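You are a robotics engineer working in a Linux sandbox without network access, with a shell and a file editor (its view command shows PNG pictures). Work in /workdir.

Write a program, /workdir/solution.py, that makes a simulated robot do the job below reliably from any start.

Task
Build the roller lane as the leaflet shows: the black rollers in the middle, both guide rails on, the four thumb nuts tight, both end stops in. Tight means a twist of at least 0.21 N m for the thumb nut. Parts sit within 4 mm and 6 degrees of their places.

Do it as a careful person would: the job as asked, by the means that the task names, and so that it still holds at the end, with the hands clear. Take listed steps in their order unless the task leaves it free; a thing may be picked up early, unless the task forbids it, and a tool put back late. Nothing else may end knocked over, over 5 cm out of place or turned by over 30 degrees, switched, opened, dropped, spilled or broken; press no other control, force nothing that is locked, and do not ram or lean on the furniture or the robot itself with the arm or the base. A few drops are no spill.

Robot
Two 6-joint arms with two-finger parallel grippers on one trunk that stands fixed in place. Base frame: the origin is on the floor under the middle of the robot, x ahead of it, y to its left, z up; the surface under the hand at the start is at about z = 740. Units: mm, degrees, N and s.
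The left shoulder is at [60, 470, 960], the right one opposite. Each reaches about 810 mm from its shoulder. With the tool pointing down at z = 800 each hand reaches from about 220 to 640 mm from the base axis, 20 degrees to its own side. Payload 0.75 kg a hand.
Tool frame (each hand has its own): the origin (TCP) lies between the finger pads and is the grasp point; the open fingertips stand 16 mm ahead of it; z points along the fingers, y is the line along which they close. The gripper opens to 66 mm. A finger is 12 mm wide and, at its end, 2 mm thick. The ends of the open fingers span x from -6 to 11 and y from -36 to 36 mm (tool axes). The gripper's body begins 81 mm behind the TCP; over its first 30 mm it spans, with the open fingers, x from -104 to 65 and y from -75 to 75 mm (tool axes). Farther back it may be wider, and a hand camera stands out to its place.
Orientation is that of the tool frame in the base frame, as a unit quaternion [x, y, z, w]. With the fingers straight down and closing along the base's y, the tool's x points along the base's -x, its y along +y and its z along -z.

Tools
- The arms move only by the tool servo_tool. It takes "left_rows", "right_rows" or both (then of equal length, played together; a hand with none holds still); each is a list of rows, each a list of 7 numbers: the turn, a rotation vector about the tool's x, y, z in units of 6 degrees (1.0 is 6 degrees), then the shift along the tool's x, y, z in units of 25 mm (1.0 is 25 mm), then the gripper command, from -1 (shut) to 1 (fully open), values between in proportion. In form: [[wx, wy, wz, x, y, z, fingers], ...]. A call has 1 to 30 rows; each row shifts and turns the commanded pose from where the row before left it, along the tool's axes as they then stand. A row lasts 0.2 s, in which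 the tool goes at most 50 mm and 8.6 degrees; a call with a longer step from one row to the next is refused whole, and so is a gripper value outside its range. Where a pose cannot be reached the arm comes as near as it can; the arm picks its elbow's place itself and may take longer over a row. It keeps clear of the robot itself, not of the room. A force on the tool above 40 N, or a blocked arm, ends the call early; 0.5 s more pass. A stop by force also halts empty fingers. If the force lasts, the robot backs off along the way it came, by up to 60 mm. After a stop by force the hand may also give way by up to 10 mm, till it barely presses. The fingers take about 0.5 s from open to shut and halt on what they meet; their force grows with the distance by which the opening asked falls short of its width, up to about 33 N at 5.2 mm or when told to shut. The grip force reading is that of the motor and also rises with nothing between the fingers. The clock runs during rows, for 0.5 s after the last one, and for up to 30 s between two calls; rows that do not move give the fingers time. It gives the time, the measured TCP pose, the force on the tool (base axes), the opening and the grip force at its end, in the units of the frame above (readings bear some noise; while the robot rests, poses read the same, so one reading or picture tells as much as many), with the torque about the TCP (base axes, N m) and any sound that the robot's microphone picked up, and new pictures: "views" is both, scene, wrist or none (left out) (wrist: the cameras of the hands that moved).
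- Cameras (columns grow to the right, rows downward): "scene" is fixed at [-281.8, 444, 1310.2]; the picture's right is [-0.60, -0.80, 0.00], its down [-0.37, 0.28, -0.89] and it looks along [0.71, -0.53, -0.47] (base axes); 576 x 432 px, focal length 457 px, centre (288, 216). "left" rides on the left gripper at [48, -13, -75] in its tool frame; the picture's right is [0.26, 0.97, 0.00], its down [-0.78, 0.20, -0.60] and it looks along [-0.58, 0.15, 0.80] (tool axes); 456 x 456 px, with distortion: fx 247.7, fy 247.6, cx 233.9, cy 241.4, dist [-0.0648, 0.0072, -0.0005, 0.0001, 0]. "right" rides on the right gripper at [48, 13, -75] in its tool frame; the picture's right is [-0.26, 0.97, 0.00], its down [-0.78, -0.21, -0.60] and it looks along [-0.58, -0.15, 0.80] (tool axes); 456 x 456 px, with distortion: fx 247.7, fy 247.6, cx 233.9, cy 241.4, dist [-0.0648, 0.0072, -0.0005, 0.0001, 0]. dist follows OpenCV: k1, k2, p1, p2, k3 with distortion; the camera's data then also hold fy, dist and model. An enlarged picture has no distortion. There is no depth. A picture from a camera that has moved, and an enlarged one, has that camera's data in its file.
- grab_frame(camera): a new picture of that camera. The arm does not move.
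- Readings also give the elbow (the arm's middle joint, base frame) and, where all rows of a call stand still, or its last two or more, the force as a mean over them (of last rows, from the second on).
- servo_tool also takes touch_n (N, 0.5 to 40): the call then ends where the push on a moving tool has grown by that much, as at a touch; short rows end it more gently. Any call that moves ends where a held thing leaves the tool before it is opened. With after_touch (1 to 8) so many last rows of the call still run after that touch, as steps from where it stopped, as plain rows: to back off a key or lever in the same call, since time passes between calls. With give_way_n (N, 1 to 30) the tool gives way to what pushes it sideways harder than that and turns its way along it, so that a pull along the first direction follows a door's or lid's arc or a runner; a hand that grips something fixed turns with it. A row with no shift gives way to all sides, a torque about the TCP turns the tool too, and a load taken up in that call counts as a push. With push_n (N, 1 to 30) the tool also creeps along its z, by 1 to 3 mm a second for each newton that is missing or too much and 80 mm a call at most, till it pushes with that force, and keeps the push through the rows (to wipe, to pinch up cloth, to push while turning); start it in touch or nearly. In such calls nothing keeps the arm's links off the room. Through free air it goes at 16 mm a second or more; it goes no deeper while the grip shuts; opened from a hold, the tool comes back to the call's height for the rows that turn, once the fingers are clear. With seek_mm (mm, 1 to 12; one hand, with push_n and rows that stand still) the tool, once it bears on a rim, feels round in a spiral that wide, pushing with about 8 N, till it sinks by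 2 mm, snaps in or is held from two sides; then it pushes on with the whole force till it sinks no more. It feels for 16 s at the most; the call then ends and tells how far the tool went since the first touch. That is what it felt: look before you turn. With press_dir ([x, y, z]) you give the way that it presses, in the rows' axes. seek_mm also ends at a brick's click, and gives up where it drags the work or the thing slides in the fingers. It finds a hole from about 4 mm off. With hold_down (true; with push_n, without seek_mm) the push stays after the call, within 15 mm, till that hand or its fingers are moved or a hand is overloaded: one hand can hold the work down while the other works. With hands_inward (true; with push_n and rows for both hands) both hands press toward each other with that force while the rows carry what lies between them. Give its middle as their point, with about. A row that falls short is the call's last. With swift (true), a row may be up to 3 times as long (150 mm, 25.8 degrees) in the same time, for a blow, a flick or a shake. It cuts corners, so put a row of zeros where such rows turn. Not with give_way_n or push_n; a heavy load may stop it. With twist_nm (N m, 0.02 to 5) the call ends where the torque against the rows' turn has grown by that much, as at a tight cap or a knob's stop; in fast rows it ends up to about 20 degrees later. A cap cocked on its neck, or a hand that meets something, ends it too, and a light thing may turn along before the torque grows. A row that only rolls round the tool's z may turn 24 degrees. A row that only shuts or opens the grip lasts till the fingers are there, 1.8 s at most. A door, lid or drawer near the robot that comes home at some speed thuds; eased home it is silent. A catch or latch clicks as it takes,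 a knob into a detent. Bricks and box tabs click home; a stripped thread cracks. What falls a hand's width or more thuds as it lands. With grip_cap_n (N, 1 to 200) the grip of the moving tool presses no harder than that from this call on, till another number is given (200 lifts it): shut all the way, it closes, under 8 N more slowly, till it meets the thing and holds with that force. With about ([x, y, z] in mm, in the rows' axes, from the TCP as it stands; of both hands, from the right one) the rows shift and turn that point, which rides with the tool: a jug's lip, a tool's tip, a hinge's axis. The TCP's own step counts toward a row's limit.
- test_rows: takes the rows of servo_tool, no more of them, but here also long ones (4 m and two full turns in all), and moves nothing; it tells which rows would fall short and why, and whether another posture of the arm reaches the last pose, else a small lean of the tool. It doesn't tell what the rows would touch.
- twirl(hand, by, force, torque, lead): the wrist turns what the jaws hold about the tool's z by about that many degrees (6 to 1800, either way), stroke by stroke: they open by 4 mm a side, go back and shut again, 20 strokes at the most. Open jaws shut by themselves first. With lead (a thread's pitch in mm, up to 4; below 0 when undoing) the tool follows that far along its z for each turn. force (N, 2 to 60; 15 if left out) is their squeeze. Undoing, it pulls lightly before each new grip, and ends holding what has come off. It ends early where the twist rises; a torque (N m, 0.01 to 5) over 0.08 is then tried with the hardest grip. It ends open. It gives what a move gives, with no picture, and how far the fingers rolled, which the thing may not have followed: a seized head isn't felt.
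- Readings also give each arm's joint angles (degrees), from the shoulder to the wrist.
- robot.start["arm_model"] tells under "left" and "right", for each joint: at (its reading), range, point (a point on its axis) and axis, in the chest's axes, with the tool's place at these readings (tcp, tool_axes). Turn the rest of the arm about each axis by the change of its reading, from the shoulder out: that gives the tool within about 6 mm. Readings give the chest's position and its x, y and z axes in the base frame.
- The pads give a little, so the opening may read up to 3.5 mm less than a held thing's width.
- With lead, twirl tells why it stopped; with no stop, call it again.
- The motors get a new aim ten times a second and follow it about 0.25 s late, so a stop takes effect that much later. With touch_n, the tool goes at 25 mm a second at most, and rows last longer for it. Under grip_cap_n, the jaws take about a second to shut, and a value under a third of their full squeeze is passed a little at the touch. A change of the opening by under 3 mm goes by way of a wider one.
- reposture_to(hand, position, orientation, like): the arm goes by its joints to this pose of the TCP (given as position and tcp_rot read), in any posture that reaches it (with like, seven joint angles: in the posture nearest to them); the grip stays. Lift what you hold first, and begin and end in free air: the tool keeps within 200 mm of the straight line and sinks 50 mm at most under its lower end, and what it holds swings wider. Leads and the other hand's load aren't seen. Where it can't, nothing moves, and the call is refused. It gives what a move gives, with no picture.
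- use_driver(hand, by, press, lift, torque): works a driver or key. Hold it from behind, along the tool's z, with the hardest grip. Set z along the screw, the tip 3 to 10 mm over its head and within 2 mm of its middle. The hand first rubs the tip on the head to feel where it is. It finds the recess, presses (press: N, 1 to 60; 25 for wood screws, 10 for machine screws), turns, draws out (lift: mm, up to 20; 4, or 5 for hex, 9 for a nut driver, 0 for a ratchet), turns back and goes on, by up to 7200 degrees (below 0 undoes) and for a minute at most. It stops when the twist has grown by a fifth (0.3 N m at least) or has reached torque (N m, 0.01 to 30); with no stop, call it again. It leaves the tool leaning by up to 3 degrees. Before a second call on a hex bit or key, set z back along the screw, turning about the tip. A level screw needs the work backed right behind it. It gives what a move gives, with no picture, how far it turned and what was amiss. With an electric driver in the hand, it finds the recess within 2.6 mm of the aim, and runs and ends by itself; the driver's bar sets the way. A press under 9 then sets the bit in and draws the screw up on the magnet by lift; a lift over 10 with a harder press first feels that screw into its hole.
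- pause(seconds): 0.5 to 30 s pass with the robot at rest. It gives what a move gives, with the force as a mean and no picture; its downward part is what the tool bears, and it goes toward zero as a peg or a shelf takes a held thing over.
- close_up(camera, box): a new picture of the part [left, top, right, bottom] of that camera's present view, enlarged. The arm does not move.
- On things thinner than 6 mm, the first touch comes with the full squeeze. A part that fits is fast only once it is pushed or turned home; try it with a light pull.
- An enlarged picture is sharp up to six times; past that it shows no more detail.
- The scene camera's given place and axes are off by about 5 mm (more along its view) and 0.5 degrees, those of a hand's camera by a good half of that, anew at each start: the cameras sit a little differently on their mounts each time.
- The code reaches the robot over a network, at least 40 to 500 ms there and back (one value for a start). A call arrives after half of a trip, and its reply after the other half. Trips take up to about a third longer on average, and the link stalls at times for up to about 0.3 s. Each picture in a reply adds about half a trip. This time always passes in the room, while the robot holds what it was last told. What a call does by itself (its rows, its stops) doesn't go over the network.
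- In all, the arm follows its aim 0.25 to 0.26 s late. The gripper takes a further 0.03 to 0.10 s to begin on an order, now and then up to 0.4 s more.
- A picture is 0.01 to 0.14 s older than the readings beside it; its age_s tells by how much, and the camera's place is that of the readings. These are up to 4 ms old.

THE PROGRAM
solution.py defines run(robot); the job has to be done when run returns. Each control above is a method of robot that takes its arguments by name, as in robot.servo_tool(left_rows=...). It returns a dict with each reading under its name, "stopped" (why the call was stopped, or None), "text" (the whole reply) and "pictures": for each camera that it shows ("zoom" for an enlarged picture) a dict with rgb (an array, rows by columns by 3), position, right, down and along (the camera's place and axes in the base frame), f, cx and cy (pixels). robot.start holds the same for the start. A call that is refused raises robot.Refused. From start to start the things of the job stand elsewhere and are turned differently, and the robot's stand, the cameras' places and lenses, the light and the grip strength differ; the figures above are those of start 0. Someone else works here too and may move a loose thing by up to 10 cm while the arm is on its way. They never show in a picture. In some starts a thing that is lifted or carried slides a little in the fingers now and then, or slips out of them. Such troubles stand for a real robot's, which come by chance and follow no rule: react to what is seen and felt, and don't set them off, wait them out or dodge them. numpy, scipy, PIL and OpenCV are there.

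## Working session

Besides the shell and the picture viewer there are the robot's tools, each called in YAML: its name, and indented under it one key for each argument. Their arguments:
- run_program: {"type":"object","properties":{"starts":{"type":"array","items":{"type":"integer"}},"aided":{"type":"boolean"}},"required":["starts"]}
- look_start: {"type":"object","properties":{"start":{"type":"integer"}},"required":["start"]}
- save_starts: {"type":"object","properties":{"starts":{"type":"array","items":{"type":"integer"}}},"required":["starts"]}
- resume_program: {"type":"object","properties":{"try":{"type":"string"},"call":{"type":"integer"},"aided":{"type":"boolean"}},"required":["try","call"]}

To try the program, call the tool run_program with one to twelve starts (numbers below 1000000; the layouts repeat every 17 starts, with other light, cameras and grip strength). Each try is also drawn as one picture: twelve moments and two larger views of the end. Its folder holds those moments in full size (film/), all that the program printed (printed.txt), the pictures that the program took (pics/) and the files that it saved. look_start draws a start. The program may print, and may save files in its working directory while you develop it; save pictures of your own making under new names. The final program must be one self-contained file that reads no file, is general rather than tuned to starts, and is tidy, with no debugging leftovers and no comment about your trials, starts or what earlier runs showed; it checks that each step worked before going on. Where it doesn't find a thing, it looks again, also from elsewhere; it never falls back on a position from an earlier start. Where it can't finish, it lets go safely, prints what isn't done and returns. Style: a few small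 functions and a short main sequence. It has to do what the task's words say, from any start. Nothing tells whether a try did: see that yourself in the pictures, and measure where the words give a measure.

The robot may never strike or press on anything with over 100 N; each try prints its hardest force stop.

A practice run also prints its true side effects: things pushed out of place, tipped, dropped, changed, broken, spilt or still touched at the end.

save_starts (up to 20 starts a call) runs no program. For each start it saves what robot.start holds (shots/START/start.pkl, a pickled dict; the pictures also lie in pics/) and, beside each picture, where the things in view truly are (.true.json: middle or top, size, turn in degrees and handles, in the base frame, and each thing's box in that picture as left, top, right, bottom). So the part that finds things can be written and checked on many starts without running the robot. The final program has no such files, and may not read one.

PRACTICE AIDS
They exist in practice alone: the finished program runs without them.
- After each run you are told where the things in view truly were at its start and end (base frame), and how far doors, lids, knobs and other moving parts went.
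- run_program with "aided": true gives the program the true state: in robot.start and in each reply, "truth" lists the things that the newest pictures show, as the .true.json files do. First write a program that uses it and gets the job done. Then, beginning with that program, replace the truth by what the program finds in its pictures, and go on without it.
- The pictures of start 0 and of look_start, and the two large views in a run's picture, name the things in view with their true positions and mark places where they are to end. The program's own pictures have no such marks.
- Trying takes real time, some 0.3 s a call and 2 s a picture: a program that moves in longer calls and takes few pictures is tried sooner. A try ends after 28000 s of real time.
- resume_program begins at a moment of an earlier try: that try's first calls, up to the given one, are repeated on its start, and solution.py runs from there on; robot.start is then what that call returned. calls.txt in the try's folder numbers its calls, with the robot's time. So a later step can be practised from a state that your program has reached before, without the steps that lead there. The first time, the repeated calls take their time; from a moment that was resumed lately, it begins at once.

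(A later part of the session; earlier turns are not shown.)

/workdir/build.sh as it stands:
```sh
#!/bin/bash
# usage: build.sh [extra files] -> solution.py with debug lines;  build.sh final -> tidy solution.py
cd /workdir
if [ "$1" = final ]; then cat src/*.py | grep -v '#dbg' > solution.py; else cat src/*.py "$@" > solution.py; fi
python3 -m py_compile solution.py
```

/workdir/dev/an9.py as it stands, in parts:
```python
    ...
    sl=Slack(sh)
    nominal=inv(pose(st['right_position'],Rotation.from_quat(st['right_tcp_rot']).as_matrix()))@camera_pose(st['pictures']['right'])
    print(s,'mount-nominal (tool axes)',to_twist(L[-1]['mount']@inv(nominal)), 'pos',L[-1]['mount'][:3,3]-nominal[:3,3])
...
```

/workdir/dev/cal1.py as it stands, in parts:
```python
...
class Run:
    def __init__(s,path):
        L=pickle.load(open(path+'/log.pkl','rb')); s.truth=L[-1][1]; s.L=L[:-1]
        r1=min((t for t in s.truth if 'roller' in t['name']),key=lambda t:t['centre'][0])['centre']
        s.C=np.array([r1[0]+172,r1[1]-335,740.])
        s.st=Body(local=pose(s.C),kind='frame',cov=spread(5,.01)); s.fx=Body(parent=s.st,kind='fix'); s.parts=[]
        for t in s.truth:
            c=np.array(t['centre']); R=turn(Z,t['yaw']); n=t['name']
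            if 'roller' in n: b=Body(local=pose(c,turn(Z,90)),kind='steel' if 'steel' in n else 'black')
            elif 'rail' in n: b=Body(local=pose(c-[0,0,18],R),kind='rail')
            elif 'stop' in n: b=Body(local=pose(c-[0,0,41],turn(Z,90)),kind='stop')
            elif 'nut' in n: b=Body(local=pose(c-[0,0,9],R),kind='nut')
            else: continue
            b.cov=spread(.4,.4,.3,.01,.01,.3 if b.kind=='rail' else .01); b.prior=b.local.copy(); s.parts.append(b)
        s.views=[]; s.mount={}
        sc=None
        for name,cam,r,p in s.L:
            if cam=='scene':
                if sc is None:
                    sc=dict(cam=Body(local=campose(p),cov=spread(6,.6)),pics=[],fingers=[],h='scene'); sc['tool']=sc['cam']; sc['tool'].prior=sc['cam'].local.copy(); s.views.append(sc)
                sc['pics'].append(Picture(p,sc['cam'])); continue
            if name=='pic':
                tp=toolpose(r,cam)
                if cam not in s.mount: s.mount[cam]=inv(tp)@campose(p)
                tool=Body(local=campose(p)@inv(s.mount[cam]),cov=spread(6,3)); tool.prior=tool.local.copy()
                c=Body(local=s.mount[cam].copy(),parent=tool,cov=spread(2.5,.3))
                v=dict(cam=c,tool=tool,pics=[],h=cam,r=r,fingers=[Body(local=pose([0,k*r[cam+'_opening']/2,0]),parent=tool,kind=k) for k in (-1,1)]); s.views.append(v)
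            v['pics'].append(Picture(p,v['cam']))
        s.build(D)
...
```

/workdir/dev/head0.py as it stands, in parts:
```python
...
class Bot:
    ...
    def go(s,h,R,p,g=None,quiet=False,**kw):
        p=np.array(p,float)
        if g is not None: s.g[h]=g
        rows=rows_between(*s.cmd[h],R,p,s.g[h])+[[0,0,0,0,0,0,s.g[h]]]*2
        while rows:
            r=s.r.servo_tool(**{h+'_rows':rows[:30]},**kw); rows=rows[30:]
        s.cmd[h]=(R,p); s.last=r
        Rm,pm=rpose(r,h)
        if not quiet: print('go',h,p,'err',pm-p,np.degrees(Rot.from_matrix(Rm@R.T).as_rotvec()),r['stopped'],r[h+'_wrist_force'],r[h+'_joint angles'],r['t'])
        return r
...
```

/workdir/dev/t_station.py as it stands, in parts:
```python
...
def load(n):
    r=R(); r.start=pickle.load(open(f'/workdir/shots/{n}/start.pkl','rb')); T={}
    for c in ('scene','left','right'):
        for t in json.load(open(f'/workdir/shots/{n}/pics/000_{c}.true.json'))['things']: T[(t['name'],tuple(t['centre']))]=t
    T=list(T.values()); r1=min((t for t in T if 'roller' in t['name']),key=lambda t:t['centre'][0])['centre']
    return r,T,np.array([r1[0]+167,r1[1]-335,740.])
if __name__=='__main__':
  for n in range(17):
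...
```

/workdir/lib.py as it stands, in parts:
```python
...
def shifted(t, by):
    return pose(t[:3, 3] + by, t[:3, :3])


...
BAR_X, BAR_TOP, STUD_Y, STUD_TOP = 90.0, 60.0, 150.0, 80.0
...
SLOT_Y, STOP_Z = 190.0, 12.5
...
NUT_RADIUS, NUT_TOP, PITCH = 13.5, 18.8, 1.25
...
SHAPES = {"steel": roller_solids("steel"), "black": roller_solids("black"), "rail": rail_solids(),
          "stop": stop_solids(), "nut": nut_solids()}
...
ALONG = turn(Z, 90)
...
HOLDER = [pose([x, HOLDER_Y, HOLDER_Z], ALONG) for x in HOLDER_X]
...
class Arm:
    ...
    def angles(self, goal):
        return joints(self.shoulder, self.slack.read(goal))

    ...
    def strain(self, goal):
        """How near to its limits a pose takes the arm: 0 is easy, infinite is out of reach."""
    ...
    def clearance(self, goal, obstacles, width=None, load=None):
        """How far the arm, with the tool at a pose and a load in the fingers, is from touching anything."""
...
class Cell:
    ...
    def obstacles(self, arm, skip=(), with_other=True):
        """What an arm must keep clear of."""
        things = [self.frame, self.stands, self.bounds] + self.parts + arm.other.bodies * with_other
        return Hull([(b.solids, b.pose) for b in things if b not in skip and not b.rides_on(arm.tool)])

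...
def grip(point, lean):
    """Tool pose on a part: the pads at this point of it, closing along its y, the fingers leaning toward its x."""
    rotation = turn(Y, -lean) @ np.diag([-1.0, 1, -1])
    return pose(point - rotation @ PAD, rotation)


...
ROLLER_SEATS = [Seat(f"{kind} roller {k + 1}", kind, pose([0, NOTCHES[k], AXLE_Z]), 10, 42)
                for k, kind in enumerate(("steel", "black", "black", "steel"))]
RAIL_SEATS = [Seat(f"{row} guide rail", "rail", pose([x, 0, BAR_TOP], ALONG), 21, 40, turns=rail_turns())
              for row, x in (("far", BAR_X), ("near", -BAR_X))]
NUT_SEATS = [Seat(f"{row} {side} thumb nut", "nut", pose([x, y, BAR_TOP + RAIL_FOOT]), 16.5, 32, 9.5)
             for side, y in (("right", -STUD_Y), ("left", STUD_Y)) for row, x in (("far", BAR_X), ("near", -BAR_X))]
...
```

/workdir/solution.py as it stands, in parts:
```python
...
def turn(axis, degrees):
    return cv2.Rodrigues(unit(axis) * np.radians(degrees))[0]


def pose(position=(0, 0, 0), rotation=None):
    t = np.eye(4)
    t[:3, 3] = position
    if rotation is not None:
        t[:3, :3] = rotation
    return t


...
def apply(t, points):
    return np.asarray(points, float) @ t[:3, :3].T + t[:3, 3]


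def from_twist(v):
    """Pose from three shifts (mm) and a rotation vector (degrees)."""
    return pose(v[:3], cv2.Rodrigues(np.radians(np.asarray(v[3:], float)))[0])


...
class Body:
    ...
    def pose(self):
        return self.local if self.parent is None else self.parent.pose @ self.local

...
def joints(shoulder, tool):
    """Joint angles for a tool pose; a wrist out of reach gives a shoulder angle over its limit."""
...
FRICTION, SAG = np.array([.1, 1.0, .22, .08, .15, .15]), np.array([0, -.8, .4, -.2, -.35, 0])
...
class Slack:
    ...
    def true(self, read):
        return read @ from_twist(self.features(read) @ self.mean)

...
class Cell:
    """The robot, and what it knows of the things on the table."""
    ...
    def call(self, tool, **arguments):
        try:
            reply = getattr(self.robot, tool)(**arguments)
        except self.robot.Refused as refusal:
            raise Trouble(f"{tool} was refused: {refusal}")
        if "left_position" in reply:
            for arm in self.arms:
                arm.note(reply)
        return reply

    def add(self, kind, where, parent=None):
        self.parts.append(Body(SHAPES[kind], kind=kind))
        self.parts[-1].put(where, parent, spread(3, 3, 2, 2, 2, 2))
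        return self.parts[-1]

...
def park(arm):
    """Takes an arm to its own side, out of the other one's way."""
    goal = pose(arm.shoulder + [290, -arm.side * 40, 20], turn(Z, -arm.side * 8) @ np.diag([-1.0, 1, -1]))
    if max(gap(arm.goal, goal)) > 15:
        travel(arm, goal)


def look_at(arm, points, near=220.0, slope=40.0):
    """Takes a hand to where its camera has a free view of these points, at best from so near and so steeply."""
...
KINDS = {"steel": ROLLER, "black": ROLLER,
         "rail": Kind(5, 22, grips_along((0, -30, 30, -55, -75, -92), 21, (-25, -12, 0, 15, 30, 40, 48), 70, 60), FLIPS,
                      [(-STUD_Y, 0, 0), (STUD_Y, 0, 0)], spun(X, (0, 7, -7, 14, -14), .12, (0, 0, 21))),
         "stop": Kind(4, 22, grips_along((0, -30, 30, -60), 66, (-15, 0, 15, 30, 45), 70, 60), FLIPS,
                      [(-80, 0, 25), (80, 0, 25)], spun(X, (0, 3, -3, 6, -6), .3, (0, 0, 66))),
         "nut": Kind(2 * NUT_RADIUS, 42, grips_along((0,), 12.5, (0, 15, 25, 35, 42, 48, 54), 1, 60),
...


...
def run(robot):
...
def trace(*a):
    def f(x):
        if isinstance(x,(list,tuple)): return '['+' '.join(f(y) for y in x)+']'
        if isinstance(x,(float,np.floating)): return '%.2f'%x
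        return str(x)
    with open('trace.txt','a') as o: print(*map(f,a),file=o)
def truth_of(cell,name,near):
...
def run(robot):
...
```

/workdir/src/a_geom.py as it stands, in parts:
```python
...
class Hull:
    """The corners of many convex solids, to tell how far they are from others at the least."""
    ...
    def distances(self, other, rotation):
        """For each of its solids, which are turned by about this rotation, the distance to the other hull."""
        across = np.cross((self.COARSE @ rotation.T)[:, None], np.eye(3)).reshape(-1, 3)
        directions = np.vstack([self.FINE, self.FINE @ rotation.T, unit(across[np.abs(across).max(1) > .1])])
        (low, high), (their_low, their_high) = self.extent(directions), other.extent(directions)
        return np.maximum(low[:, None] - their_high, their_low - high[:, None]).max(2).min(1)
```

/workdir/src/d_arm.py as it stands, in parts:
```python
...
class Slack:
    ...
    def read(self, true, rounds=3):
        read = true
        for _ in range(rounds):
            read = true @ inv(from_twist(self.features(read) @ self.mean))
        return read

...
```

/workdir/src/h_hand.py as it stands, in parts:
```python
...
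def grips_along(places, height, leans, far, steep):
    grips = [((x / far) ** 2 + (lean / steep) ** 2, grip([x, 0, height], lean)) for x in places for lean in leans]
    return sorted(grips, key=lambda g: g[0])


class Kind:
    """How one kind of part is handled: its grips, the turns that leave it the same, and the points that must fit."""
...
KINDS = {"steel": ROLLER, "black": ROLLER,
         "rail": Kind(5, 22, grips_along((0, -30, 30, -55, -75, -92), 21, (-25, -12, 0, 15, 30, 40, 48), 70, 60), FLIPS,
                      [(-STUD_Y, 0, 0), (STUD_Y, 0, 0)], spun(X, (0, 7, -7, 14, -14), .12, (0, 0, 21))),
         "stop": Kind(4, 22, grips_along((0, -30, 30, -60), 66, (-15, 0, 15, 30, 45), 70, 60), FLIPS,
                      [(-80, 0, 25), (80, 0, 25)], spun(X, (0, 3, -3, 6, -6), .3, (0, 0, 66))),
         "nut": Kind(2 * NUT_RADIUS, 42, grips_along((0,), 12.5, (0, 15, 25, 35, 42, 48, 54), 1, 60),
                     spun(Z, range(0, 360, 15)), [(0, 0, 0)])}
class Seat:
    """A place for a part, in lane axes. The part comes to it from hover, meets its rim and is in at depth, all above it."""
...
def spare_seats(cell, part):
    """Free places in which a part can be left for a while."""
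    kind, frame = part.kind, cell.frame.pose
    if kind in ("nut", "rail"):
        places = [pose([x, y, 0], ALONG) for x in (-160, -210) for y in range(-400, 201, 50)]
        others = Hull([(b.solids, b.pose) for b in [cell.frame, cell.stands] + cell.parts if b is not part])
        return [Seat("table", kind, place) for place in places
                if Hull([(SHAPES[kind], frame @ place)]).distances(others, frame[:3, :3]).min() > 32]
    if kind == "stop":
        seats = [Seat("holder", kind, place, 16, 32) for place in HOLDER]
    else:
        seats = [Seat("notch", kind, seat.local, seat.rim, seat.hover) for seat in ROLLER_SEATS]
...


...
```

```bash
        seats += [Seat("rack", kind, place, 6, 35) for place in RACK]
    return [s for s in seats if all(gap(frame @ s.local, p.pose)[0] > 30 for p in cell.parts if not p.parent or p.parent is cell.frame)]


def meeting(cell, giver):
    """Where a hand holds out an end stop by one end, in front of the frame, for the other hand to take."""
    middle = apply(inv(cell.frame.pose), cell.left.shoulder / 2 + cell.right.shoulder / 2)
    local = pose([-175, middle[1], 45], turn(Z, -90 * giver.side))
    return Seat("hand", "stop", local, hover=0, turns=[(0.0, pose())], grips=grips_along((-60,), 66, (30, 45), 70, 60))


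# ---------------------------------------------------------------- choosing a move

class Move:
    """An arm takes a part with a grip and sets it in a seat; first and last are the part's turns at both ends."""

    def __init__(self, cost=np.inf, arm=None, part=None, seat=None, hold=None, first=None, last=None):
        self.cost, self.arm, self.part, self.seat, self.hold, self.first, self.last = cost, arm, part, seat, hold, first, last

    def __lt__(self, other):
        return self.cost < other.cost


def easiest(arm, hold, where, turns, rise, obstacles, width, limit):
    """Among the turns of a part at a place, the one in which the arm holds it best, and its cost."""
    options = []
    for cost, t in turns:
        tool = where @ t @ hold
        if cost < limit:
            cost += arm.strain(tool)
        if cost < limit:
            options.append((cost + arm.strain(shifted(tool, rise * Z)) / 2, len(options), t, tool))
    for cost, _, t, tool in sorted(o for o in options if o[0] < limit):
        room = min(arm.clearance(shifted(tool, up * way_out(tool)), obstacles, width) for up in (0, 15))
        if room > 1.5:
            return cost + max(5 - room, 0) / 4, t
    return np.inf, None


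def choose(arm, part, seat, source=None, limit=np.inf):
    """The cheapest way for an arm to bring a part, from where it is or from a source, into a seat."""
    cell, kind, best = arm.cell, KINDS[part.kind], Move(limit)
    held = arm.held is part and source is None
    at_seat = cell.obstacles(arm, [part], with_other=False)
    at_source = cell.obstacles(arm, [part], with_other=arm.other.held is part and source is None)
    for cost, hold in [(0.0, inv(part.local))] if held else seat.grips:
        more, last = easiest(arm, hold, cell.frame.pose @ seat.local, seat.turns, seat.hover, at_seat,
                             kind.thickness + 10, best.cost - cost)
        cost, first = cost + more, None
        if not held:
            more, first = easiest(arm, hold, part.pose if source is None else source, kind.picks, 35, at_source,
                                  kind.opening, best.cost - cost)
            cost += more
        best = min(best, Move(cost, arm, part, seat, hold, first, last))
    return best if best.arm else Move()


def cheapest(cell, parts, seat, limit=np.inf):
    best = Move(limit)
    for part in parts:
        for arm in cell.arms:
            if arm.held in (None, part):
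                best = min(best, choose(arm, part, seat, limit=best.cost))
    return best if best.arm else Move()


def plan(cell, seat, detour=2.5):
    """The next move toward filling a seat: into it, or to a place where the part can be taken anew."""
    parts = [p for p in cell.parts if p.kind == seat.kind and p not in cell.built.values()]
    parts = [p for p in parts if p in (cell.left.held, cell.right.held)] or parts
    best = cheapest(cell, parts, seat)
    if best.cost > detour and parts and seat.kind == "stop":
        for arm in cell.arms:
            if best.arm is None and arm.other.held is None:
                best = min(choose(arm, part, meeting(cell, arm)) for part in parts)
    if best.cost > detour and parts:
        onward = [(min(choose(arm, parts[0], seat, cell.frame.pose @ spare.local, best.cost - detour) for arm in cell.arms), spare)
                  for spare in spare_seats(cell, parts[0])]
        for later, spare in sorted((o for o in onward if o[0].arm), key=lambda o: o[0].cost):
            move = cheapest(cell, parts, spare, best.cost - detour - later.cost)
            move.cost += detour + later.cost
            best = min(best, move)
    if best.arm is None:
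        raise Trouble(f"no hand can bring a part to the place of the {seat.name}")
    return best
E
cat > src/i_carry.py <<'E'


# ---------------------------------------------------------------- taking and placing

def holds(arm, part):
    return abs(arm.opening - KINDS[part.kind].thickness) < 4.5 and arm.opening > 1.5


def slide(arm, goal, width=None, step=6.0):
    """Moves a tool along a straight line near things."""
    if arm.play(arm.line(goal, step), width):
        raise Trouble(f"the {arm.name} hand was stopped")


def let_go(arm):
    """Opens the fingers a little and draws them off."""
    arm.held, arm.trim = None, np.zeros(6)
    arm.set_fingers(min(arm.opening + 12, OPEN))
    slide(arm, shifted(arm.pose, 35 * way_out(arm.pose)))


def sight(arm, part):
    """Looks from close by whether a part, and what lies round it, still are where they were."""
    cell, believed, count = arm.cell, part.pose, len(arm.cell.parts)
    if part is arm.other.held:
        there = locate(cell, close_looks(arm, part), part, (3, .5, 3, 1.5, 4, 1))
    else:
        edges = confirm(cell, [cell.picture(arm)], [part] + [p for p in cell.on(None) if p is not part])
        show(edges, "pick")  #dbg
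        trace("sight", part.kind, to_twist(inv(believed) @ part.pose), agreement(edges, part), error_of(cell, part))  #dbg
        there = len(cell.parts) == count
    if not there:
        raise Trouble("things are not where they were")


def take(move):
    """Grips a part, from the table or from the other hand, and lifts it."""
    arm, part, kind = move.arm, move.part, KINDS[move.part.kind]
    tool = lambda up: shifted(part.pose @ move.first @ move.hold, up * way_out(part.pose @ move.first @ move.hold))
    if arm.other.held is not part:
        park(arm.other)
    arm.width = OPEN
    travel(arm, raised(arm, tool(0), 65) if raised(arm, tool(0), 65) is not None else tool(35))
    sight(arm, part)
    slide(arm, tool(28), kind.opening, 8)
    arm.settle(tool(28), 1.5)
    sight(arm, part)
    slide(arm, tool(4), step=5)
    arm.correct(arm.goal, [PAD])
    slide(arm, tool(0))
    arm.settle(tool(0))
    if np.linalg.norm(arm.miss(tool(0), [PAD])) > 4:
        raise Trouble(f"the fingers do not get down to the {part.kind}")
    arm.set_fingers(0)
    trace("gripped", part.kind, to_twist(inv(tool(0)) @ arm.pose), arm.opening)  #dbg
    if not holds(arm, part):
        arm.cell.forget(part)
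        raise Trouble(f"the fingers missed the {part.kind}")
    up = tool(35) if part.kind in ("steel", "black") else shifted(tool(0), 35 * Z)
    slid = to_twist(move.hold @ inv(arm.pose) @ part.pose @ move.first) * [1, 0, 1, 0, 1, 0]
    part.local, part.parent, arm.held = inv(move.hold) @ from_twist(slid), arm.tool, part
    if arm.other.held is part:
        let_go(arm.other)
        park(arm.other)
    else:
        slide(arm, up, step=5)


def wiggle(arm, points, radius):
    """Joint steps that take the points round a small circle, and swing a long part to and fro."""
    arms = apply(arm.pose, points)
    across = np.cross(Z, arms - arms.mean(0)) / max(np.ptp(arms, axis=0).max() / 2, 1)
    return [arm.steps(points, radius * (np.cos(a) * X + np.sin(a) * Y + np.sin(1.5 * a) * across), shoulder_cost=30)
            for a in np.arange(16) * np.pi / 4]


def lower(arm, seat, where, press=6.0):
    """Lowers the held part straight into a seat, feeling round where it rests on the rim. Tells whether it went in."""
    part = arm.held
    goal, points = where @ inv(part.local), apply(part.local, KINDS[part.kind].points)
    height = lambda: -arm.miss(goal, points)[:, 2].mean()
    level = (apply(arm.goal, points) - apply(goal, points))[:, 2].mean()
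    lag, waits, stalls = 0.0, 0, 0
    while height() > seat.depth + 2.5 * (stalls > 0):
        before, off = height(), np.linalg.norm(arm.miss(goal, points)[:, :2], axis=1).max()
        free = before > seat.rim - 2.5
        arm.correct(shifted(goal, before * Z), points, .6 if free else .45, 0 if free else .8, shoulder_cost=15)
        if before > seat.rim + 1.5:
            lag = min(before - level, lag + 1.5, 6)
        if seat.rim + 1 < before < seat.rim + 5 and off > (.8 if seat.kind in ("nut", "rail") else 1.4) and waits < 5:
            waits += 1
        else:
            level = max(level - 2.5, before - lag - press)
        q = arm.angles(shifted(goal, level * Z))
        path = [q + step for step in wiggle(arm, points, .7 + .3 * stalls)] if stalls else []
        if stalls > 7 or arm.play(path + [q]) or not holds(arm, part):
            return False
        pressing = before - lag - level > press - .5
        stalls = stalls + 1 if pressing and before - height() < .7 else 0
        trace("   down %.1f h %.1f lag %.1f stalls %d" % (level, height(), lag, stalls), arm.miss(goal, points)[:, :2].ravel())  #dbg
    return True


def misfit(part, where, seat):
    """How far a part is from sitting in a seat: sideways and in height (mm), and in tilt (degrees)."""
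    points = KINDS[part.kind].points
    miss = min((apply(part.pose, points) - apply(where @ t, points) for _, t in FLIPS), key=np.linalg.norm)
    axis = 0 if part.kind in ("steel", "black") else 2
    tilt = np.degrees(np.arccos(min(abs(part.pose[:3, axis] @ where[:3, axis]), 1)))
    return np.linalg.norm(miss[:, :2], axis=1).max(), miss[:, 2].max() - seat.depth, tilt


def place(move):
    """Sets the held part in its seat, lets go and looks whether it sits there."""
    arm, part, seat, cell = move.arm, move.part, move.seat, move.arm.cell
    home = cell.frame.pose @ seat.local
    where = home @ move.last
    hover = lambda: shifted(where, seat.hover * Z) @ inv(part.local)
    park(arm.other)
    travel(arm, hover())
    if seat.hover == 0:
        return
    look_at(arm.other, apply(shifted(where, seat.rim * Z), KINDS[part.kind].points) - 6 * X)
    if not locate(cell, close_looks(arm, part), part, (3, .5, 3, 1.5, 4, 1)):
        raise Trouble(f"the {part.kind} is not seen in the fingers")
    trace("in hand", error_of(cell, part))  #dbg
    if arm.strain(hover()) + arm.strain(where @ inv(part.local)) == np.inf:
        raise Trouble(f"the {part.kind} has slid in the fingers")
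    slide(arm, hover())
    arm.settle(hover(), 1.5, apply(part.local, KINDS[part.kind].points))
    if not lower(arm, seat, where):
        raise Trouble(f"the {part.kind} does not go in")
    part.put(shifted(home, (seat.depth - 1) * Z) @ min((t for _, t in KINDS[part.kind].turns), key=lambda t: gap(t, move.last)[1]), None, part.cov)
    let_go(arm)
    if not locate(cell, close_looks(arm, part), part, (1.5, 1.5, 3, 2, 2, .7)):
        cell.forget(part)
        raise Trouble(f"the {part.kind} did not stay where it was put")
    sideways, high, tilt = misfit(part, home, seat)
    trace("PLACED", seat.name, sideways, high, tilt, error_of(cell, part))  #dbg
    if seat.name != "table":
        if sideways > 3.2 or high > 2 or tilt > 5:
            raise Trouble(f"the {part.kind} does not sit right")
        part.put(part.pose, cell.frame, part.cov)
    if seat in SEATS:
        cell.built[seat] = part


def carry_out(move):
    trace("MOVE", move.arm.name, move.part.kind, move.part.position, "->", move.seat.name, move.seat.local[:3, 3], "cost", move.cost, "grip", move.hold[0, 3], np.degrees(np.arcsin(move.hold[0, 2])), "tilt", np.degrees(np.arccos(move.last[2, 2])), "call", move.arm.cell.n)  #dbg
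    if move.arm.held is not move.part:
        take(move)
    place(move)


def put_aside(cell, part):
    """Brings a part to the handiest free place."""
    best = Move()
    for spare in spare_seats(cell, part):
        best = min(best, cheapest(cell, [part], spare, best.cost))
    if best.arm is None:
        raise Trouble(f"there is no place to leave the {part.kind}")
    carry_out(best)
E
cat > src/j_nut.py <<'E'


# ---------------------------------------------------------------- turning a nut

TIGHT = .21


class Wrench:
    """A hand that turns a nut on its stud, stroke by stroke, by orbiting round it."""

    def __init__(self, arm, home, hold):
        self.arm, self.home, self.hold = arm, home, hold
        self.first, self.length = self.widest_arc()

    def pose(self, height, angle):
        return shifted(self.home, height * Z) @ pose(rotation=turn(Z, angle)) @ self.hold

    def widest_arc(self, step=5):
        """The first angle and the length of the best stroke."""
        arm, costs = self.arm, []
        nuts = [p for p in arm.cell.parts if gap(p.pose, self.home)[0] < 20]
        obstacles = arm.cell.obstacles(arm, nuts, with_other=False)
        for angle in range(0, 360, step):
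            low, high = self.pose(-1, angle), self.pose(14, angle)
            cost = max(arm.strain(low), arm.strain(high))
            costs.append(cost if cost < 1.2 and arm.clearance(low, obstacles, KINDS["nut"].opening) > 2 else np.inf)
        for count in range(130 // step, 3, -1):
            sums = sum(np.roll(costs, k) for k in range(count + 1))
            if sums.min() < np.inf:
                return step * int(sums.argmin()), step * count
        return 0, 0

    def stroke(self, height, length):
        """Grips the nut, turns it clockwise, lets go and swings back. Returns the twist that it met."""
        arm, first = self.arm, self.first - (self.length - length) / 2
        angles = np.linspace(first, first - length, int(length / 7.5) + 2)
        path = [arm.angles(self.pose(height - 1 - PITCH * (first - a) / 360, a)) for a in angles]
        start = self.pose(max(height - PITCH * length / 360, 0), first)
        if np.linalg.norm(arm.miss(self.pose(height, first), [PAD])) > 2.2 or gap(arm.goal, start)[1] > 3:
            slide(arm, self.pose(height, first), KINDS["nut"].opening)
            arm.settle(self.pose(height, first), 2.2, tries=4)
        stopped = arm.play(path[:1] * 3 + path[1:], 0)
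        gripped, twist = arm.opening, arm.torque[2]
        trace("   stroke h %.1f len %d op %.1f twist %.2f lag %.1f" % (height, length, gripped, twist, to_twist(self.pose(height, first - length) @ inv(arm.pose))[5]), arm.miss(self.pose(height, first - length), [PAD])[0])  #dbg
        if stopped or abs(gripped - KINDS["nut"].thickness) > 4.5:
            raise Trouble("the fingers lost the nut")
        if arm.play(path[-1:] * 3 + path[-2:0:-1] + [arm.angles(start)], KINDS["nut"].opening):
            raise Trouble("the fingers caught on the nut")
        arm.correct(start, [PAD], .5, shoulder_cost=2.5)
        return twist


def nut_height(arm, nut, home):
    """Looks how high a nut is above its seat."""
    if not locate(arm.cell, close_looks(arm, nut, helped=False), nut, (.3, .3, 2, .3, .3, .1)):
        raise Trouble("the nut is not seen on its stud")
    height = nut.position[2] - home[2, 3]
    trace("HEIGHT", height, error_of(arm.cell, nut))  #dbg
    nut.put(shifted(home, max(height, 0) * Z), nut.parent, nut.cov)
    return max(height, 0)


def tighten(cell, seat):
    """Runs a nut down its stud, and goes on in short strokes till it resists with the twist that is asked for."""
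    nut, home = cell.built[seat], cell.frame.pose @ seat.local
    options = [(Wrench(arm, home, hold), cost) for arm in cell.arms for cost, hold in KINDS["nut"].grips]
    wrench = max(options, key=lambda o: o[0].length - 15 * o[1])[0]
    if not wrench.length:
        raise Trouble(f"no hand can turn the {seat.name}")
    arm, height = wrench.arm, nut.position[2] - home[2, 3]
    trace("WRENCH", arm.name, wrench.first, wrench.length, np.degrees(np.arcsin(wrench.hold[0, 2])), "call", cell.n)  #dbg
    park(arm.other)
    arm.width = KINDS["nut"].opening
    travel(arm, wrench.pose(height + 22, wrench.first))
    arm.settle(wrench.pose(height + 22, wrench.first), 2)
    height, idle = nut_height(arm, nut, home), 0
    while height > 1:
        count = int(np.clip((height - .5) / PITCH, .4, 1.5) * 360 / wrench.length) or 1
        for k in range(count):
            wrench.stroke(height - PITCH * k * wrench.length / 360, wrench.length)
        nut.put(shifted(nut.pose, -PITCH * count * wrench.length / 360 * Z), nut.parent, nut.cov)
        before, height = height, nut_height(arm, nut, home)
        idle += before - height < .15
        if idle > 3:
            raise Trouble(f"the {seat.name} does not go down")
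    for k in range(20):
        wrench.stroke(max(height - PITCH * k * 30 / 360, 0), min(30, wrench.length))
    nut_height(arm, nut, home)
    let_go(arm)
    cell.tight.add(seat)
E
cat > src/k_main.py <<'E'


# ---------------------------------------------------------------- the job

def recover(cell):
    """Draws the hands away from the work, and finds again what was lost."""
    for arm in cell.arms:
        if arm.held and not holds(arm, arm.held):
            cell.forget(arm.held)
            arm.held = None
        if arm.clearance(arm.pose, cell.obstacles(arm), load=arm.held) < 12:
            if arm.held:
                arm.play(arm.line(shifted(arm.pose, 40 * Z), 5))
            else:
                let_go(arm)
    if cell.missing():
        survey(cell)


def insist(cell, step, *arguments, tries=5):
    """Does a step, recovering and trying again where it goes wrong."""
    for attempt in range(tries):
        try:
            if attempt:
                recover(cell)
            return step(cell, *arguments)
        except Trouble as trouble:
            trace("TROUBLE", trouble, "call", cell.n)  #dbg
            if attempt == tries - 1:
                raise


def clear_frame(cell):
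    """Takes out of the frame what the rollers would cover."""
    for part in cell.on(None):
        if (np.abs(apply(inv(cell.frame.pose), part.position)[:2]) < (BAR_X, SLOT_Y + 15)).all():
            put_aside(cell, part)


def fill(cell, seat):
    for _ in range(4):
        if seat not in cell.built:
            carry_out(plan(cell, seat))
    if seat not in cell.built:
        raise Trouble(f"the {seat.name} does not get to its place")


def withdraw(cell):
    """Puts down what the hands still hold, and takes them clear."""
    for arm in cell.arms:
        if arm.held:
            put_aside(cell, arm.held)
    for arm in cell.arms:
        park(arm)


def build(cell):
    find_station(cell)
    sort_rollers(cell)
    insist(cell, survey)
    insist(cell, clear_frame)
    for seat in SEATS:
        insist(cell, fill, seat)
        if seat in NUT_SEATS:
            insist(cell, tighten, seat)


def run(robot):
    cell = Cell(robot)
    for stage in (build, lambda cell: insist(cell, withdraw)):
        try:
            stage(cell)
        except Trouble as trouble:
            print("Stopped:", trouble)
    undone = [seat.name for seat in SEATS if seat not in cell.built or (seat in NUT_SEATS and seat not in cell.tight)]
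    print("Not done: " + ", ".join(undone) if undone else "The roller lane is built.")
E
python3 - <<'E'
p='/workdir/dev/tools.py'; s=open(p).read()
s=s.replace("tag+' %.2f %d'%e.agreement()),None,fx=1,fy=1))","tag+' %.2f %d'%agreement([e])+' #%d'%NOW[0]),None,fx=1,fy=1))")
s=s.replace("SHEET=[]","SHEET=[]; NOW=[0]")
s=s.replace("self.n=getattr(self,'n',0)+1","self.n=NOW[0]=getattr(self,'n',0)+1")
s=s.replace("    if r.get('truth'): self.last_truth=r['truth']","    if r.get('truth') and r.get('pictures'):\n        if getattr(self,'truth_n',-9)!=self.n-1: self.last_truth=[]\n        self.last_truth=self.last_truth+r['truth']; self.truth_n=self.n")
s=s[:s.index('def save_sheets')]+'''def save_sheets():
    os.makedirs('ov',exist_ok=True)
    for k,i in enumerate(SHEET): cv2.imwrite(f'ov_{k:03d}.jpg',i[:,:,::-1],[cv2.IMWRITE_JPEG_QUALITY,88])
Cell.n=0
def error_of(cell,part):
    """estimate minus truth of the part's centre, lane offset removed"""
    if not getattr(cell,'last_truth',None): return ''
    c=apply(part.pose,{'rail':[0,0,18],'stop':[0,0,41.5],'nut':[0,0,9.4]}.get(part.kind,[0,0,0]))
    T=cell.robot.start['truth']; R=[t for t in T if 'roller' in t['name']]
    r1=min(R,key=lambda t:t['centre'][0])['centre']; C=np.array([r1[0]+167,r1[1]-335,740.])
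    c=apply(inv(cell.frame.pose),c)+C; t=truth_of(cell,part.kind,c)
    return '' if t is None else ['err',c-t[0],'true',np.array(t[0])-C,t[1],t[2]]
def report(cell):
    for p in cell.on(None): trace('   know',p.kind,apply(inv(cell.frame.pose),p.position),to_twist(p.pose)[3:],error_of(cell,p))
_run=run
def run(robot):
    t=time.process_time()
    try: _run(robot)
    except Exception:
        import traceback; trace('CRASH',traceback.format_exc()); print('CRASH')
    finally: trace('END calls',NOW[0],'cpu',time.process_time()-t); save_sheets()
'''
s=s.replace("os.makedirs('ov',exist_ok=True)\n    ","")
a=s.index('def from_truth'); b=s.index('def draw')
s=s[:a]+s[b:]
open(p,'w').write(s)
E
ls src; ./build.sh dev/tools.py && cp solution.py lib.py && python3 -m pyflakes solution.py 2>/dev/null | head
```

```text
a_geom.py
b_kin.py
b_model.py
c_vision.py
d_arm.py
e_cell.py
f_move.py
g_find.py
h_hand.py
h_nut.py
a_geom.py
b_kin.py
b_model.py
c_vision.py
d_arm.py
e_cell.py
f_move.py
g_find.py
h_hand.py
i_carry.py
j_nut.py
k_main.py
```

```bash
cd /workdir && cat > dev/fake.py <<'E'
# kinematic stand-in robot, for catching plain errors before a real run
import sys,pickle,json,numpy as np,importlib.util,os
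os.environ['OMP_NUM_THREADS']='1'
spec=importlib.util.spec_from_file_location('sol','/workdir/solution.py'); S=importlib.util.module_from_spec(spec); spec.loader.exec_module(S)
S.FRICTION[:]=0; S.SAG[:]=0; S.holds=lambda *a:True
def find_station(cell):
    truth=cell.robot.start['truth']; pose,turn,Z=S.pose,S.turn,S.Z
    r1=min((t for t in truth if 'roller' in t['name']),key=lambda t:t['centre'][0])['centre']
    cell.frame.local=pose([r1[0]+167,r1[1]-335,740.])
    for t in truth:
        c=np.array(t['centre']); R=turn(Z,t['yaw']); n=t['name']
        if 'roller' in n: k,T=('steel' if 'steel' in n else 'black'),pose(c,turn(Z,90))
        elif 'rail' in n: k,T='rail',pose(c-[0,0,18],R)
        elif 'stop' in n: k,T='stop',pose(c-[0,0,41],turn(Z,90))
        elif 'nut' in n: k,T='nut',pose(c-[0,0,9],R)
        else: continue
        cell.add(k,T,None if k in ('nut','rail') else cell.frame)
    for a in cell.arms: S.park(a)
    for arm in cell.arms:
        S.look_at(arm, S.apply(cell.frame.pose, [[0, arm.side * 110, 60]]), 330,65); S.park(arm)
S.find_station=find_station; S.sort_rollers=lambda c:None
S.confirm=lambda *a:[]; S.locate=lambda *a:True; S.sight=lambda *a:None; S.show=lambda *a:None; S.error_of=lambda *a:''
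def stroke(w,h,l,**k):
    arm=w.arm; S.slide(arm,w.pose(h,w.first)); w.n=getattr(w,'n',0)+1; return .1 if h>0 else .5
S.Wrench.stroke=stroke
class Fake:
    class Refused(Exception): pass
    def __init__(s,n):
        s.start=pickle.load(open(f'/workdir/shots/{n}/start.pkl','rb')); T={}
        for c in ('scene','left','right'):
            for t in json.load(open(f'/workdir/shots/{n}/pics/000_{c}.true.json'))['things']: T[(t['name'],tuple(t['centre']))]=t
        s.start['truth']=list(T.values()); s.n=0
        s.T={h:S.pose(s.start[h+'_position'],S.Rotation.from_quat(s.start[h+'_tcp_rot']).as_matrix()) for h in('left','right')}; s.op={'left':66,'right':66}
    def reply(s):
        r={'stopped':None,'text':''}; s.n+=1
        for h,sg in(('left',1),('right',-1)):
            q=S.joints(np.array([60,470.*sg,960]),s.T[h])*[-sg,1,1,-sg,1,-sg]; held=getattr(CELL[0],h).held if CELL else None
            r.update({h+'_position':s.T[h][:3,3].copy(),h+'_tcp_rot':S.Rotation.from_matrix(s.T[h][:3,:3]).as_quat(),h+'_joint angles':np.insert(q,2,0),h+'_opening':max(s.op[h],S.KINDS[held.kind].thickness if held else 0),h+'_wrist_force':[0,0,0],h+'_ft_torque':[0,0,0],h+'_finger_force':0})
        return r
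    def servo_tool(s,**a):
        for h in('left','right'):
            R=a.get(h+'_rows',[]); assert len(R)<=30
            for r in R:
                assert np.linalg.norm(r[:3])*6<=8.6 and np.linalg.norm(r[3:6])*25<=50,r
                s.T[h]=s.T[h]@S.from_twist(np.r_[np.array(r[3:6])*25,np.array(r[:3])*6]); s.op[h]=33*(r[6]+1)
        return s.reply()
    def twirl(s,**a): return s.reply()
    pause=twirl
    def grab_frame(s,camera,**a):
        d=dict(s.start['pictures'][camera]); return {'stopped':None,'text':'','pictures':{camera:d,'zoom':d}}
    close_up=grab_frame
CELL=[]; init=S.Cell.__init__
def i2(s,r): CELL.clear(); init(s,r); CELL.append(s)
S.Cell.__init__=i2
if __name__=='__main__':
    for n in sys.argv[1:]:
        os.makedirs(f'/tmp/fake/{n}',exist_ok=True); os.chdir(f'/tmp/fake/{n}'); open('trace.txt','w')
        f=Fake(int(n)); print(n,end=' '); S.run(f); sys.stdout.flush()
E
export OMP_NUM_THREADS=1 OPENBLAS_NUM_THREADS=1; time python3 dev/fake.py 13; grep -v "down\|travel\|gripped\|in hand\|HEIGHT\|know\|PLACED" /tmp/fake/13/trace.txt | cut -c1-170
```

```text
13 Stopped: there is no place to leave the nut
Not done: steel roller 1, black roller 2, black roller 3, steel roller 4, far guide rail, near guide rail, far right thumb nut, near right thumb nut, far left thumb nut, near left thumb nut, left end stop, right end stop
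TROUBLE there is no place to leave the nut call 10
TROUBLE there is no place to leave the nut call 10
TROUBLE there is no place to leave the nut call 10
TROUBLE there is no place to leave the nut call 10
TROUBLE there is no place to leave the nut call 10
END calls 12 cpu 2.03
real	0m2.772s
user	0m2.007s
sys	0m0.581s
```

```bash
cd /workdir && python3 - <<'E'
p='/workdir/src/h_hand.py'; s=open(p).read()
a=s.index('        places = [pose([x, y, 0], ALONG)'); b=s.index('    if kind == "stop":\n        seats')
s=s[:a]+'''        spots = [(x, y) for x in (-165, -210) for y in range(-400, 201, 50)] + [(0, -205), (0, 205)]
        others = Hull([(b.solids, b.pose) for b in [cell.frame, cell.stands] + cell.parts if b is not part])
        places = [pose([x, y, 0], ALONG) for x, y in spots]
        rooms = [Hull([(SHAPES[kind], frame @ place)]).distances(others, frame[:3, :3]).min() for place in places]
        return [Seat("table", kind, place, turns=[(cost + max(45 - room, 0) / 20, t) for cost, t in KINDS[kind].turns])
                for place, room in zip(places, rooms) if room > 18]
'''+s[b:]
open(p,'w').write(s)
p='/workdir/src/k_main.py'; s=open(p).read()
s=s.replace("< (BAR_X, SLOT_Y + 15)","< (BAR_X, SLOT_Y - 10)")
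open(p,'w').write(s)
E
./build.sh dev/tools.py; export OMP_NUM_THREADS=1 OPENBLAS_NUM_THREADS=1; time python3 dev/fake.py 13; grep -v "down\|travel\|gripped\|in hand\|HEIGHT\|know\|PLACED" /tmp/fake/13/trace.txt | cut -c1-170
```

```text
13 Stopped: no hand can bring a part to the place of the far guide rail
Not done: far guide rail, near guide rail, far right thumb nut, near right thumb nut, far left thumb nut, near left thumb nut, left end stop, right end stop
MOVE left nut [594.  69. 740.] -> table [  0. 205.   0.] cost 2.65 grip -1.96 25.00 tilt 0.00 call 10
MOVE left steel [428. 385. 771.] -> notch [  0.  -37.5  54.5] cost 4.74 grip -1.78 24.00 tilt 32.00 call 37
MOVE right steel [595.   12.5 794.5] -> steel roller 1 [   0.  -112.5   54.5] cost 2.66 grip -18.86 36.00 tilt 0.00 call 73
MOVE left black [584. 385. 771.] -> black roller 2 [  0.  -37.5  54.5] cost 0.89 grip -1.78 24.00 tilt 32.00 call 108
MOVE left black [662. 385. 771.] -> black roller 3 [ 0.  37.5 54.5] cost 0.64 grip -1.78 24.00 tilt 8.00 call 145
MOVE left steel [506. 385. 771.] -> steel roller 4 [  0.  112.5  54.5] cost 0.20 grip 5.00 -15.00 tilt 0.00 call 180
TROUBLE no hand can bring a part to the place of the far guide rail call 216
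TROUBLE no hand can bring a part to the place of the far guide rail call 216
TROUBLE no hand can bring a part to the place of the far guide rail call 216
TROUBLE no hand can bring a part to the place of the far guide rail call 216
TROUBLE no hand can bring a part to the place of the far guide rail call 216
END calls 219 cpu 27.22/workdir/solution.py:1323: RuntimeWarning: invalid value encountered in scalar subtract
  kind.opening, best.cost - cost)

real	0m27.903s
user	0m26.071s
sys	0m1.828s
```

```bash
cd /workdir && cp solution.py lib.py && cat > /tmp/t6.py <<'E'
import sys; sys.path.insert(0,'/workdir/dev')
from t_station import *
for n in (13,1):
  r,T,C=load(n); cell=Cell(r); cell.frame.local=pose(C)
  for s in ROLLER_SEATS: cell.add(s.kind,cell.frame.pose@s.local,cell.frame)
  seat=RAIL_SEATS[0]; arm=cell.left if n==13 else cell.right; obs=cell.obstacles(arm,with_other=False); out=[]
  for h in (21,26,29):
    for x in (-55,-75,-92,-99):
      for lean in (15,30,40,48,55):
        hold=grip([x,0,h],lean)
        for c,t in seat.turns:
            tool=cell.frame.pose@seat.local@t@hold; s=arm.strain(tool)+arm.strain(shifted(tool,40*Z))/2
            if s<np.inf: out.append((round(np.degrees(np.arccos(t[2,2]))),h,x,lean,round(s,2),round(arm.clearance(tool,obs,15),1),round(arm.clearance(tool,obs,10),1)))
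  for o in sorted(o for o in out if o[-1]>-1)[:30]: print(n,*o)
E
python3 /tmp/t6.py
```

```text
13 18 26 -99 48 2.12 1.7 2.8
13 18 29 -99 48 1.75 4.4 5.4
13 21 21 -99 30 1.11 -1.4 0.6
13 21 21 -99 40 0.68 -2.2 -0.2
13 21 21 -92 40 0.93 0.7 1.5
13 21 21 -92 48 1.21 -0.5 0.4
13 21 26 -99 30 0.98 1.6 3.4
13 21 26 -99 40 0.57 1.7 2.7
13 21 26 -99 48 0.58 1.6 2.4
13 21 26 -99 55 1.39 0.9 1.8
13 21 26 -92 40 0.75 4.8 5.6
13 21 26 -92 48 0.83 3.9 4.8
13 21 26 -92 55 1.85 2.4 3.3
13 21 26 -75 48 1.98 9.7 10.5
13 21 29 -99 30 0.91 3.9 5.4
13 21 29 -99 40 0.51 4.2 5.2
13 21 29 -99 48 0.48 4.2 5.1
13 21 29 -99 55 1.09 3.7 4.6
13 21 29 -92 30 1.17 7.4 8.4
13 21 29 -92 40 0.68 7.3 8.1
13 21 29 -92 48 0.67 6.6 7.4
13 21 29 -92 55 1.47 5.2 6.0
13 21 29 -75 40 1.42 15.5 16.3
13 21 29 -75 48 1.6 12.3 13.2
1 18 26 -99 48 2.04 1.7 2.8
1 18 29 -99 48 1.69 4.4 5.4
1 21 21 -99 30 1.09 -1.4 0.6
1 21 21 -99 40 0.66 -2.2 -0.2
1 21 21 -92 40 0.9 0.7 1.5
1 21 21 -92 48 1.16 -0.5 0.4
1 21 26 -99 30 0.96 1.6 3.4
1 21 26 -99 40 0.55 1.7 2.7
1 21 26 -99 48 0.56 1.6 2.4
1 21 26 -99 55 1.34 0.9 1.8
1 21 26 -92 40 0.73 4.8 5.6
1 21 26 -92 48 0.8 3.9 4.8
1 21 26 -92 55 1.79 2.4 3.3
1 21 26 -75 40 1.62 13.1 13.9
1 21 26 -75 48 1.9 9.7 10.5
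1 21 29 -99 30 0.89 3.9 5.4
1 21 29 -99 40 0.49 4.2 5.2
1 21 29 -99 48 0.46 4.2 5.1
1 21 29 -99 55 1.04 3.7 4.6
1 21 29 -92 30 1.15 7.4 8.4
1 21 29 -92 40 0.66 7.3 8.1
1 21 29 -92 48 0.65 6.6 7.4
1 21 29 -92 55 1.41 5.2 6.0
1 21 29 -75 40 1.37 15.5 16.3
1 21 29 -75 48 1.54 12.3 13.2
```

```bash
cd /workdir && python3 - <<'E'
p='/workdir/src/h_hand.py'; s=open(p).read()
s=s.replace("(0, -30, 30, -55, -75, -92), 21,","(0, -30, 30, -55, -75, -92), 26,").replace(".12, (0, 0, 21))",".12, (0, 0, 26))")
s=s.replace("        if not held:\n","        if not held and cost < best.cost:\n")
open(p,'w').write(s)
E
./build.sh dev/tools.py; export OMP_NUM_THREADS=1 OPENBLAS_NUM_THREADS=1; time python3 dev/fake.py 13; grep -v "down\|travel\|gripped\|in hand\|HEIGHT\|know\|PLACED" /tmp/fake/13/trace.txt | cut -c1-170 | tail -n +7
```

```text
13 Stopped: no hand can turn the far right thumb nut
Not done: far right thumb nut, near right thumb nut, far left thumb nut, near left thumb nut, left end stop, right end stop
MOVE left rail [380.  90. 740.] -> far guide rail [90.  0. 60.] cost 8.92 grip -96.51 40.00 tilt 21.00 call 216
MOVE left rail [463. 103. 740.] -> near guide rail [-90.   0.  60.] cost 1.81 grip -0.17 15.00 tilt 0.00 call 251
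MOVE right nut [ 448. -164.  740.] -> far right thumb nut [  90. -150.   64.] cost 1.35 grip -5.76 48.00 tilt 0.00 call 286
TROUBLE no hand can turn the far right thumb nut call 315
TROUBLE no hand can turn the far right thumb nut call 315
TROUBLE no hand can turn the far right thumb nut call 315
TROUBLE no hand can turn the far right thumb nut call 315
TROUBLE no hand can turn the far right thumb nut call 315
END calls 317 cpu 35.64
real	0m36.146s
user	0m34.172s
sys	0m1.968s
```

```bash
cd /workdir && cp solution.py lib.py && cat > /tmp/t7.py <<'E'
import sys; sys.path.insert(0,'/workdir/dev')
from t_station import *
for n,k in ((13,0),(1,2)):
  r,T,C=load(n); cell=Cell(r); cell.frame.local=pose(C)
  for s in ROLLER_SEATS+RAIL_SEATS: cell.add(s.kind,cell.frame.pose@s.local,cell.frame)
  for h in HOLDER: cell.add('stop',cell.frame.pose@h,cell.frame)
  seat=NUT_SEATS[k]; arm=cell.left if k>1 else cell.right; obs=cell.obstacles(arm,with_other=False); home=cell.frame.pose@seat.local
  for lean in (35,42,48,54,60):
    out=[]
    for a in range(-90,91,5):
        tool=home@pose(rotation=turn(Z,a))@grip([0,0,11.5],lean); s=max(arm.strain(tool),arm.strain(shifted(tool,15*Z)))
        if s<np.inf: out.append(f"{a}:{s:.1f}/{arm.clearance(tool,obs,42):.0f}")
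    print(n,lean,*out)
  print(arm.angles(home@pose(rotation=turn(Z,30*-arm.side))@grip([0,0,11.5],48)))
E
python3 /tmp/t7.py
```

```text
13 35
13 42 10:1.7/-0 15:0.7/-1 20:0.4/-0 25:0.3/-1 30:0.3/-0 35:0.3/-0 40:0.4/1 45:0.6/1 50:1.4/2
13 48 5:0.6/-2 10:0.1/-2 15:0.0/-2 20:0.1/-2 25:0.2/-1 30:0.2/-1 35:0.2/-0 40:0.1/0 45:0.0/1 50:0.1/1 55:0.4/2 60:1.6/-1
13 54 0:0.5/-4 5:0.0/-4 10:0.1/-4 15:0.3/-3 20:0.6/-3 25:0.9/-2 35:1.0/-1 40:0.7/0 45:0.3/1 50:0.1/1 55:0.0/1 60:0.3/-2
13 60 0:0.2/-12 5:0.1/-5 10:0.3/-5 15:0.7/-5 20:1.2/-4 45:0.8/-2 50:0.4/-1 55:0.2/-1 60:0.1/-3 65:1.0/-11
[30.79 59.87 49.8  -1.55 22.34  1.97]
1 35
1 42 -50:1.3/2 -45:0.6/1 -40:0.4/1 -35:0.3/-0 -30:0.3/-0 -25:0.3/-1 -20:0.4/-0 -15:0.7/-1 -10:1.7/-0
1 48 -60:1.6/3 -55:0.4/2 -50:0.1/1 -45:0.0/1 -40:0.1/0 -35:0.2/-0 -30:0.2/-1 -25:0.2/-1 -20:0.1/-2 -15:0.0/-2 -10:0.1/-2 -5:0.6/-2
1 54 -60:0.3/3 -55:0.0/2 -50:0.1/1 -45:0.3/1 -40:0.7/0 -35:1.0/-1 -25:0.9/-2 -20:0.6/-3 -15:0.3/-3 -10:0.1/-4 -5:0.0/-4 0:0.5/-4
1 60 -65:0.9/4 -60:0.1/2 -55:0.2/2 -50:0.4/1 -45:0.8/1 -20:1.2/-4 -15:0.7/-5 -10:0.3/-5 -5:0.1/-5 0:0.2/-12
[-30.81  59.82  49.87   1.59  22.32  -2.02]
```

```bash
cd /workdir && python3 - <<'E'
p='/workdir/src/h_hand.py'; s=open(p).read()
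s=s.replace('''Kind(2 * NUT_RADIUS, 42, grips_along((0,), 12.5, (0, 15, 25, 35, 42, 48, 54), 1, 60),''','''Kind(2 * NUT_RADIUS, 40, [((lean / 60) ** 2, grip([0, 0, 12 + lean / 14], lean)) for lean in (0, 15, 25, 35, 42, 48, 54)],''')
open(p,'w').write(s)
p='/workdir/src/j_nut.py'; s=open(p).read()
s=s.replace("low, high = self.pose(-1, angle), self.pose(14, angle)","low, high = self.pose(0, angle), self.pose(14, angle)")
s=s.replace('KINDS["nut"].opening) > 2 else','KINDS["nut"].opening) > 1 else')
s=s.replace("self.pose(height - 1 - PITCH * (first - a) / 360, a)","self.pose(max(height - PITCH * (first - a) / 360, 0), a)")
open(p,'w').write(s)
E
./build.sh dev/tools.py; export OMP_NUM_THREADS=1 OPENBLAS_NUM_THREADS=1; (python3 dev/fake.py 13 0 2 4 6 8 10 12 14 > /tmp/f1.txt 2>&1 & python3 dev/fake.py 1 3 5 7 9 11 15 16 > /tmp/f2.txt 2>&1; wait); cat /tmp/f1.txt /tmp/f2.txt | cut -c1-150;  grep -v "down\|travel\|gripped\|in hand\|HEIGHT\|know\|PLACED" /tmp/fake/13/trace.txt | cut -c1-170 | tail -n +9
```

```text
Still running in the background as job /tmp/bash_jobs.1000/e82340e44453 (pid 3043).
```

```bash
cat /tmp/bash_jobs.1000/e82340e44453/stdout; cd /tmp/fake; grep -H "TROUBLE\|CRASH\|END" */trace.txt | cut -c1-120 | uniq -w 40; grep -h WRENCH */trace.txt | awk '{print $4,$5}' | sort | uniq -c | sort -k2n | tr '\n' ';'
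```

```text
13 The roller lane is built.
0 The roller lane is built.
2 The roller lane is built.
4 The roller lane is built.
6 The roller lane is built.
8 The roller lane is built.
10 The roller lane is built.
12 The roller lane is built.
14 The roller lane is built.
1 The roller lane is built.
3 The roller lane is built.
5 The roller lane is built.
7 The roller lane is built.
9 The roller lane is built.
11 The roller lane is built.
15 The roller lane is built.
16 The roller lane is built.
MOVE right nut [ 448. -164.  740.] -> far right thumb nut [  90. -150.   64.] cost 0.79 grip -5.76 48.00 tilt 0.00 call 286
WRENCH right 55 50 48.00 call 315
MOVE right nut [ 412. -405.  740.] -> near right thumb nut [ -90. -150.   64.] cost 0.06 grip -0.17 15.00 tilt 0.00 call 399
WRENCH right 185 130 0.00 call 426
MOVE left nut [595. 255. 740.] -> far left thumb nut [ 90. 150.  64.] cost 0.61 grip -4.83 42.00 tilt 0.00 call 482
WRENCH left 20 90 42.00 call 510
MOVE left nut [ 386. -159.  740.] -> near left thumb nut [-90. 150.  64.] cost 0.71 grip -4.83 42.00 tilt 0.00 call 570
WRENCH left 0 130 0.00 call 597
MOVE right stop [ 602. -290.  745.] -> hand [-175.  -50.   45.] cost 0.98 grip -62.83 30.00 tilt 0.00 call 653
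MOVE left stop [420.  -0. 785.] -> left end stop [  0.  190.   12.5] cost 0.43 grip 35.00 -15.00 tilt 0.00 call 661
MOVE right stop [ 658. -290.  745.] -> right end stop [   0.  -190.    12.5] cost 2.06 grip -32.83 30.00 tilt 0.00 call 706
END calls 753 cpu 59.17
0/trace.txt:END calls 726 cpu 94.81
1/trace.txt:END calls 814 cpu 83.33
10/trace.txt:END calls 730 cpu 60.03
11/trace.txt:END calls 727 cpu 76.79
12/trace.txt:END calls 743 cpu 130.96
13/trace.txt:END calls 753 cpu 59.17
14/trace.txt:END calls 650 cpu 72.91
15/trace.txt:END calls 682 cpu 54.87
16/trace.txt:END calls 683 cpu 90.66
2/trace.txt:END calls 773 cpu 120.06
3/trace.txt:END calls 815 cpu 115.29
4/trace.txt:END calls 725 cpu 100.89
5/trace.txt:END calls 729 cpu 126.44
6/trace.txt:END calls 719 cpu 113.74
7/trace.txt:END calls 679 cpu 90.34
8/trace.txt:END calls 752 cpu 87.39
9/trace.txt:END calls 725 cpu 89.92
      3 50 48.00;      1 70 48.00;      1 85 42.00;      3 90 42.00;      1 95 48.00;      1 100 42.00;      2 105 42.00;      2 110 25.00;      4 120 42.00;      1 125 15.00;      1 125 35.00;      2 130 25.00;     46 130 0.00;
```

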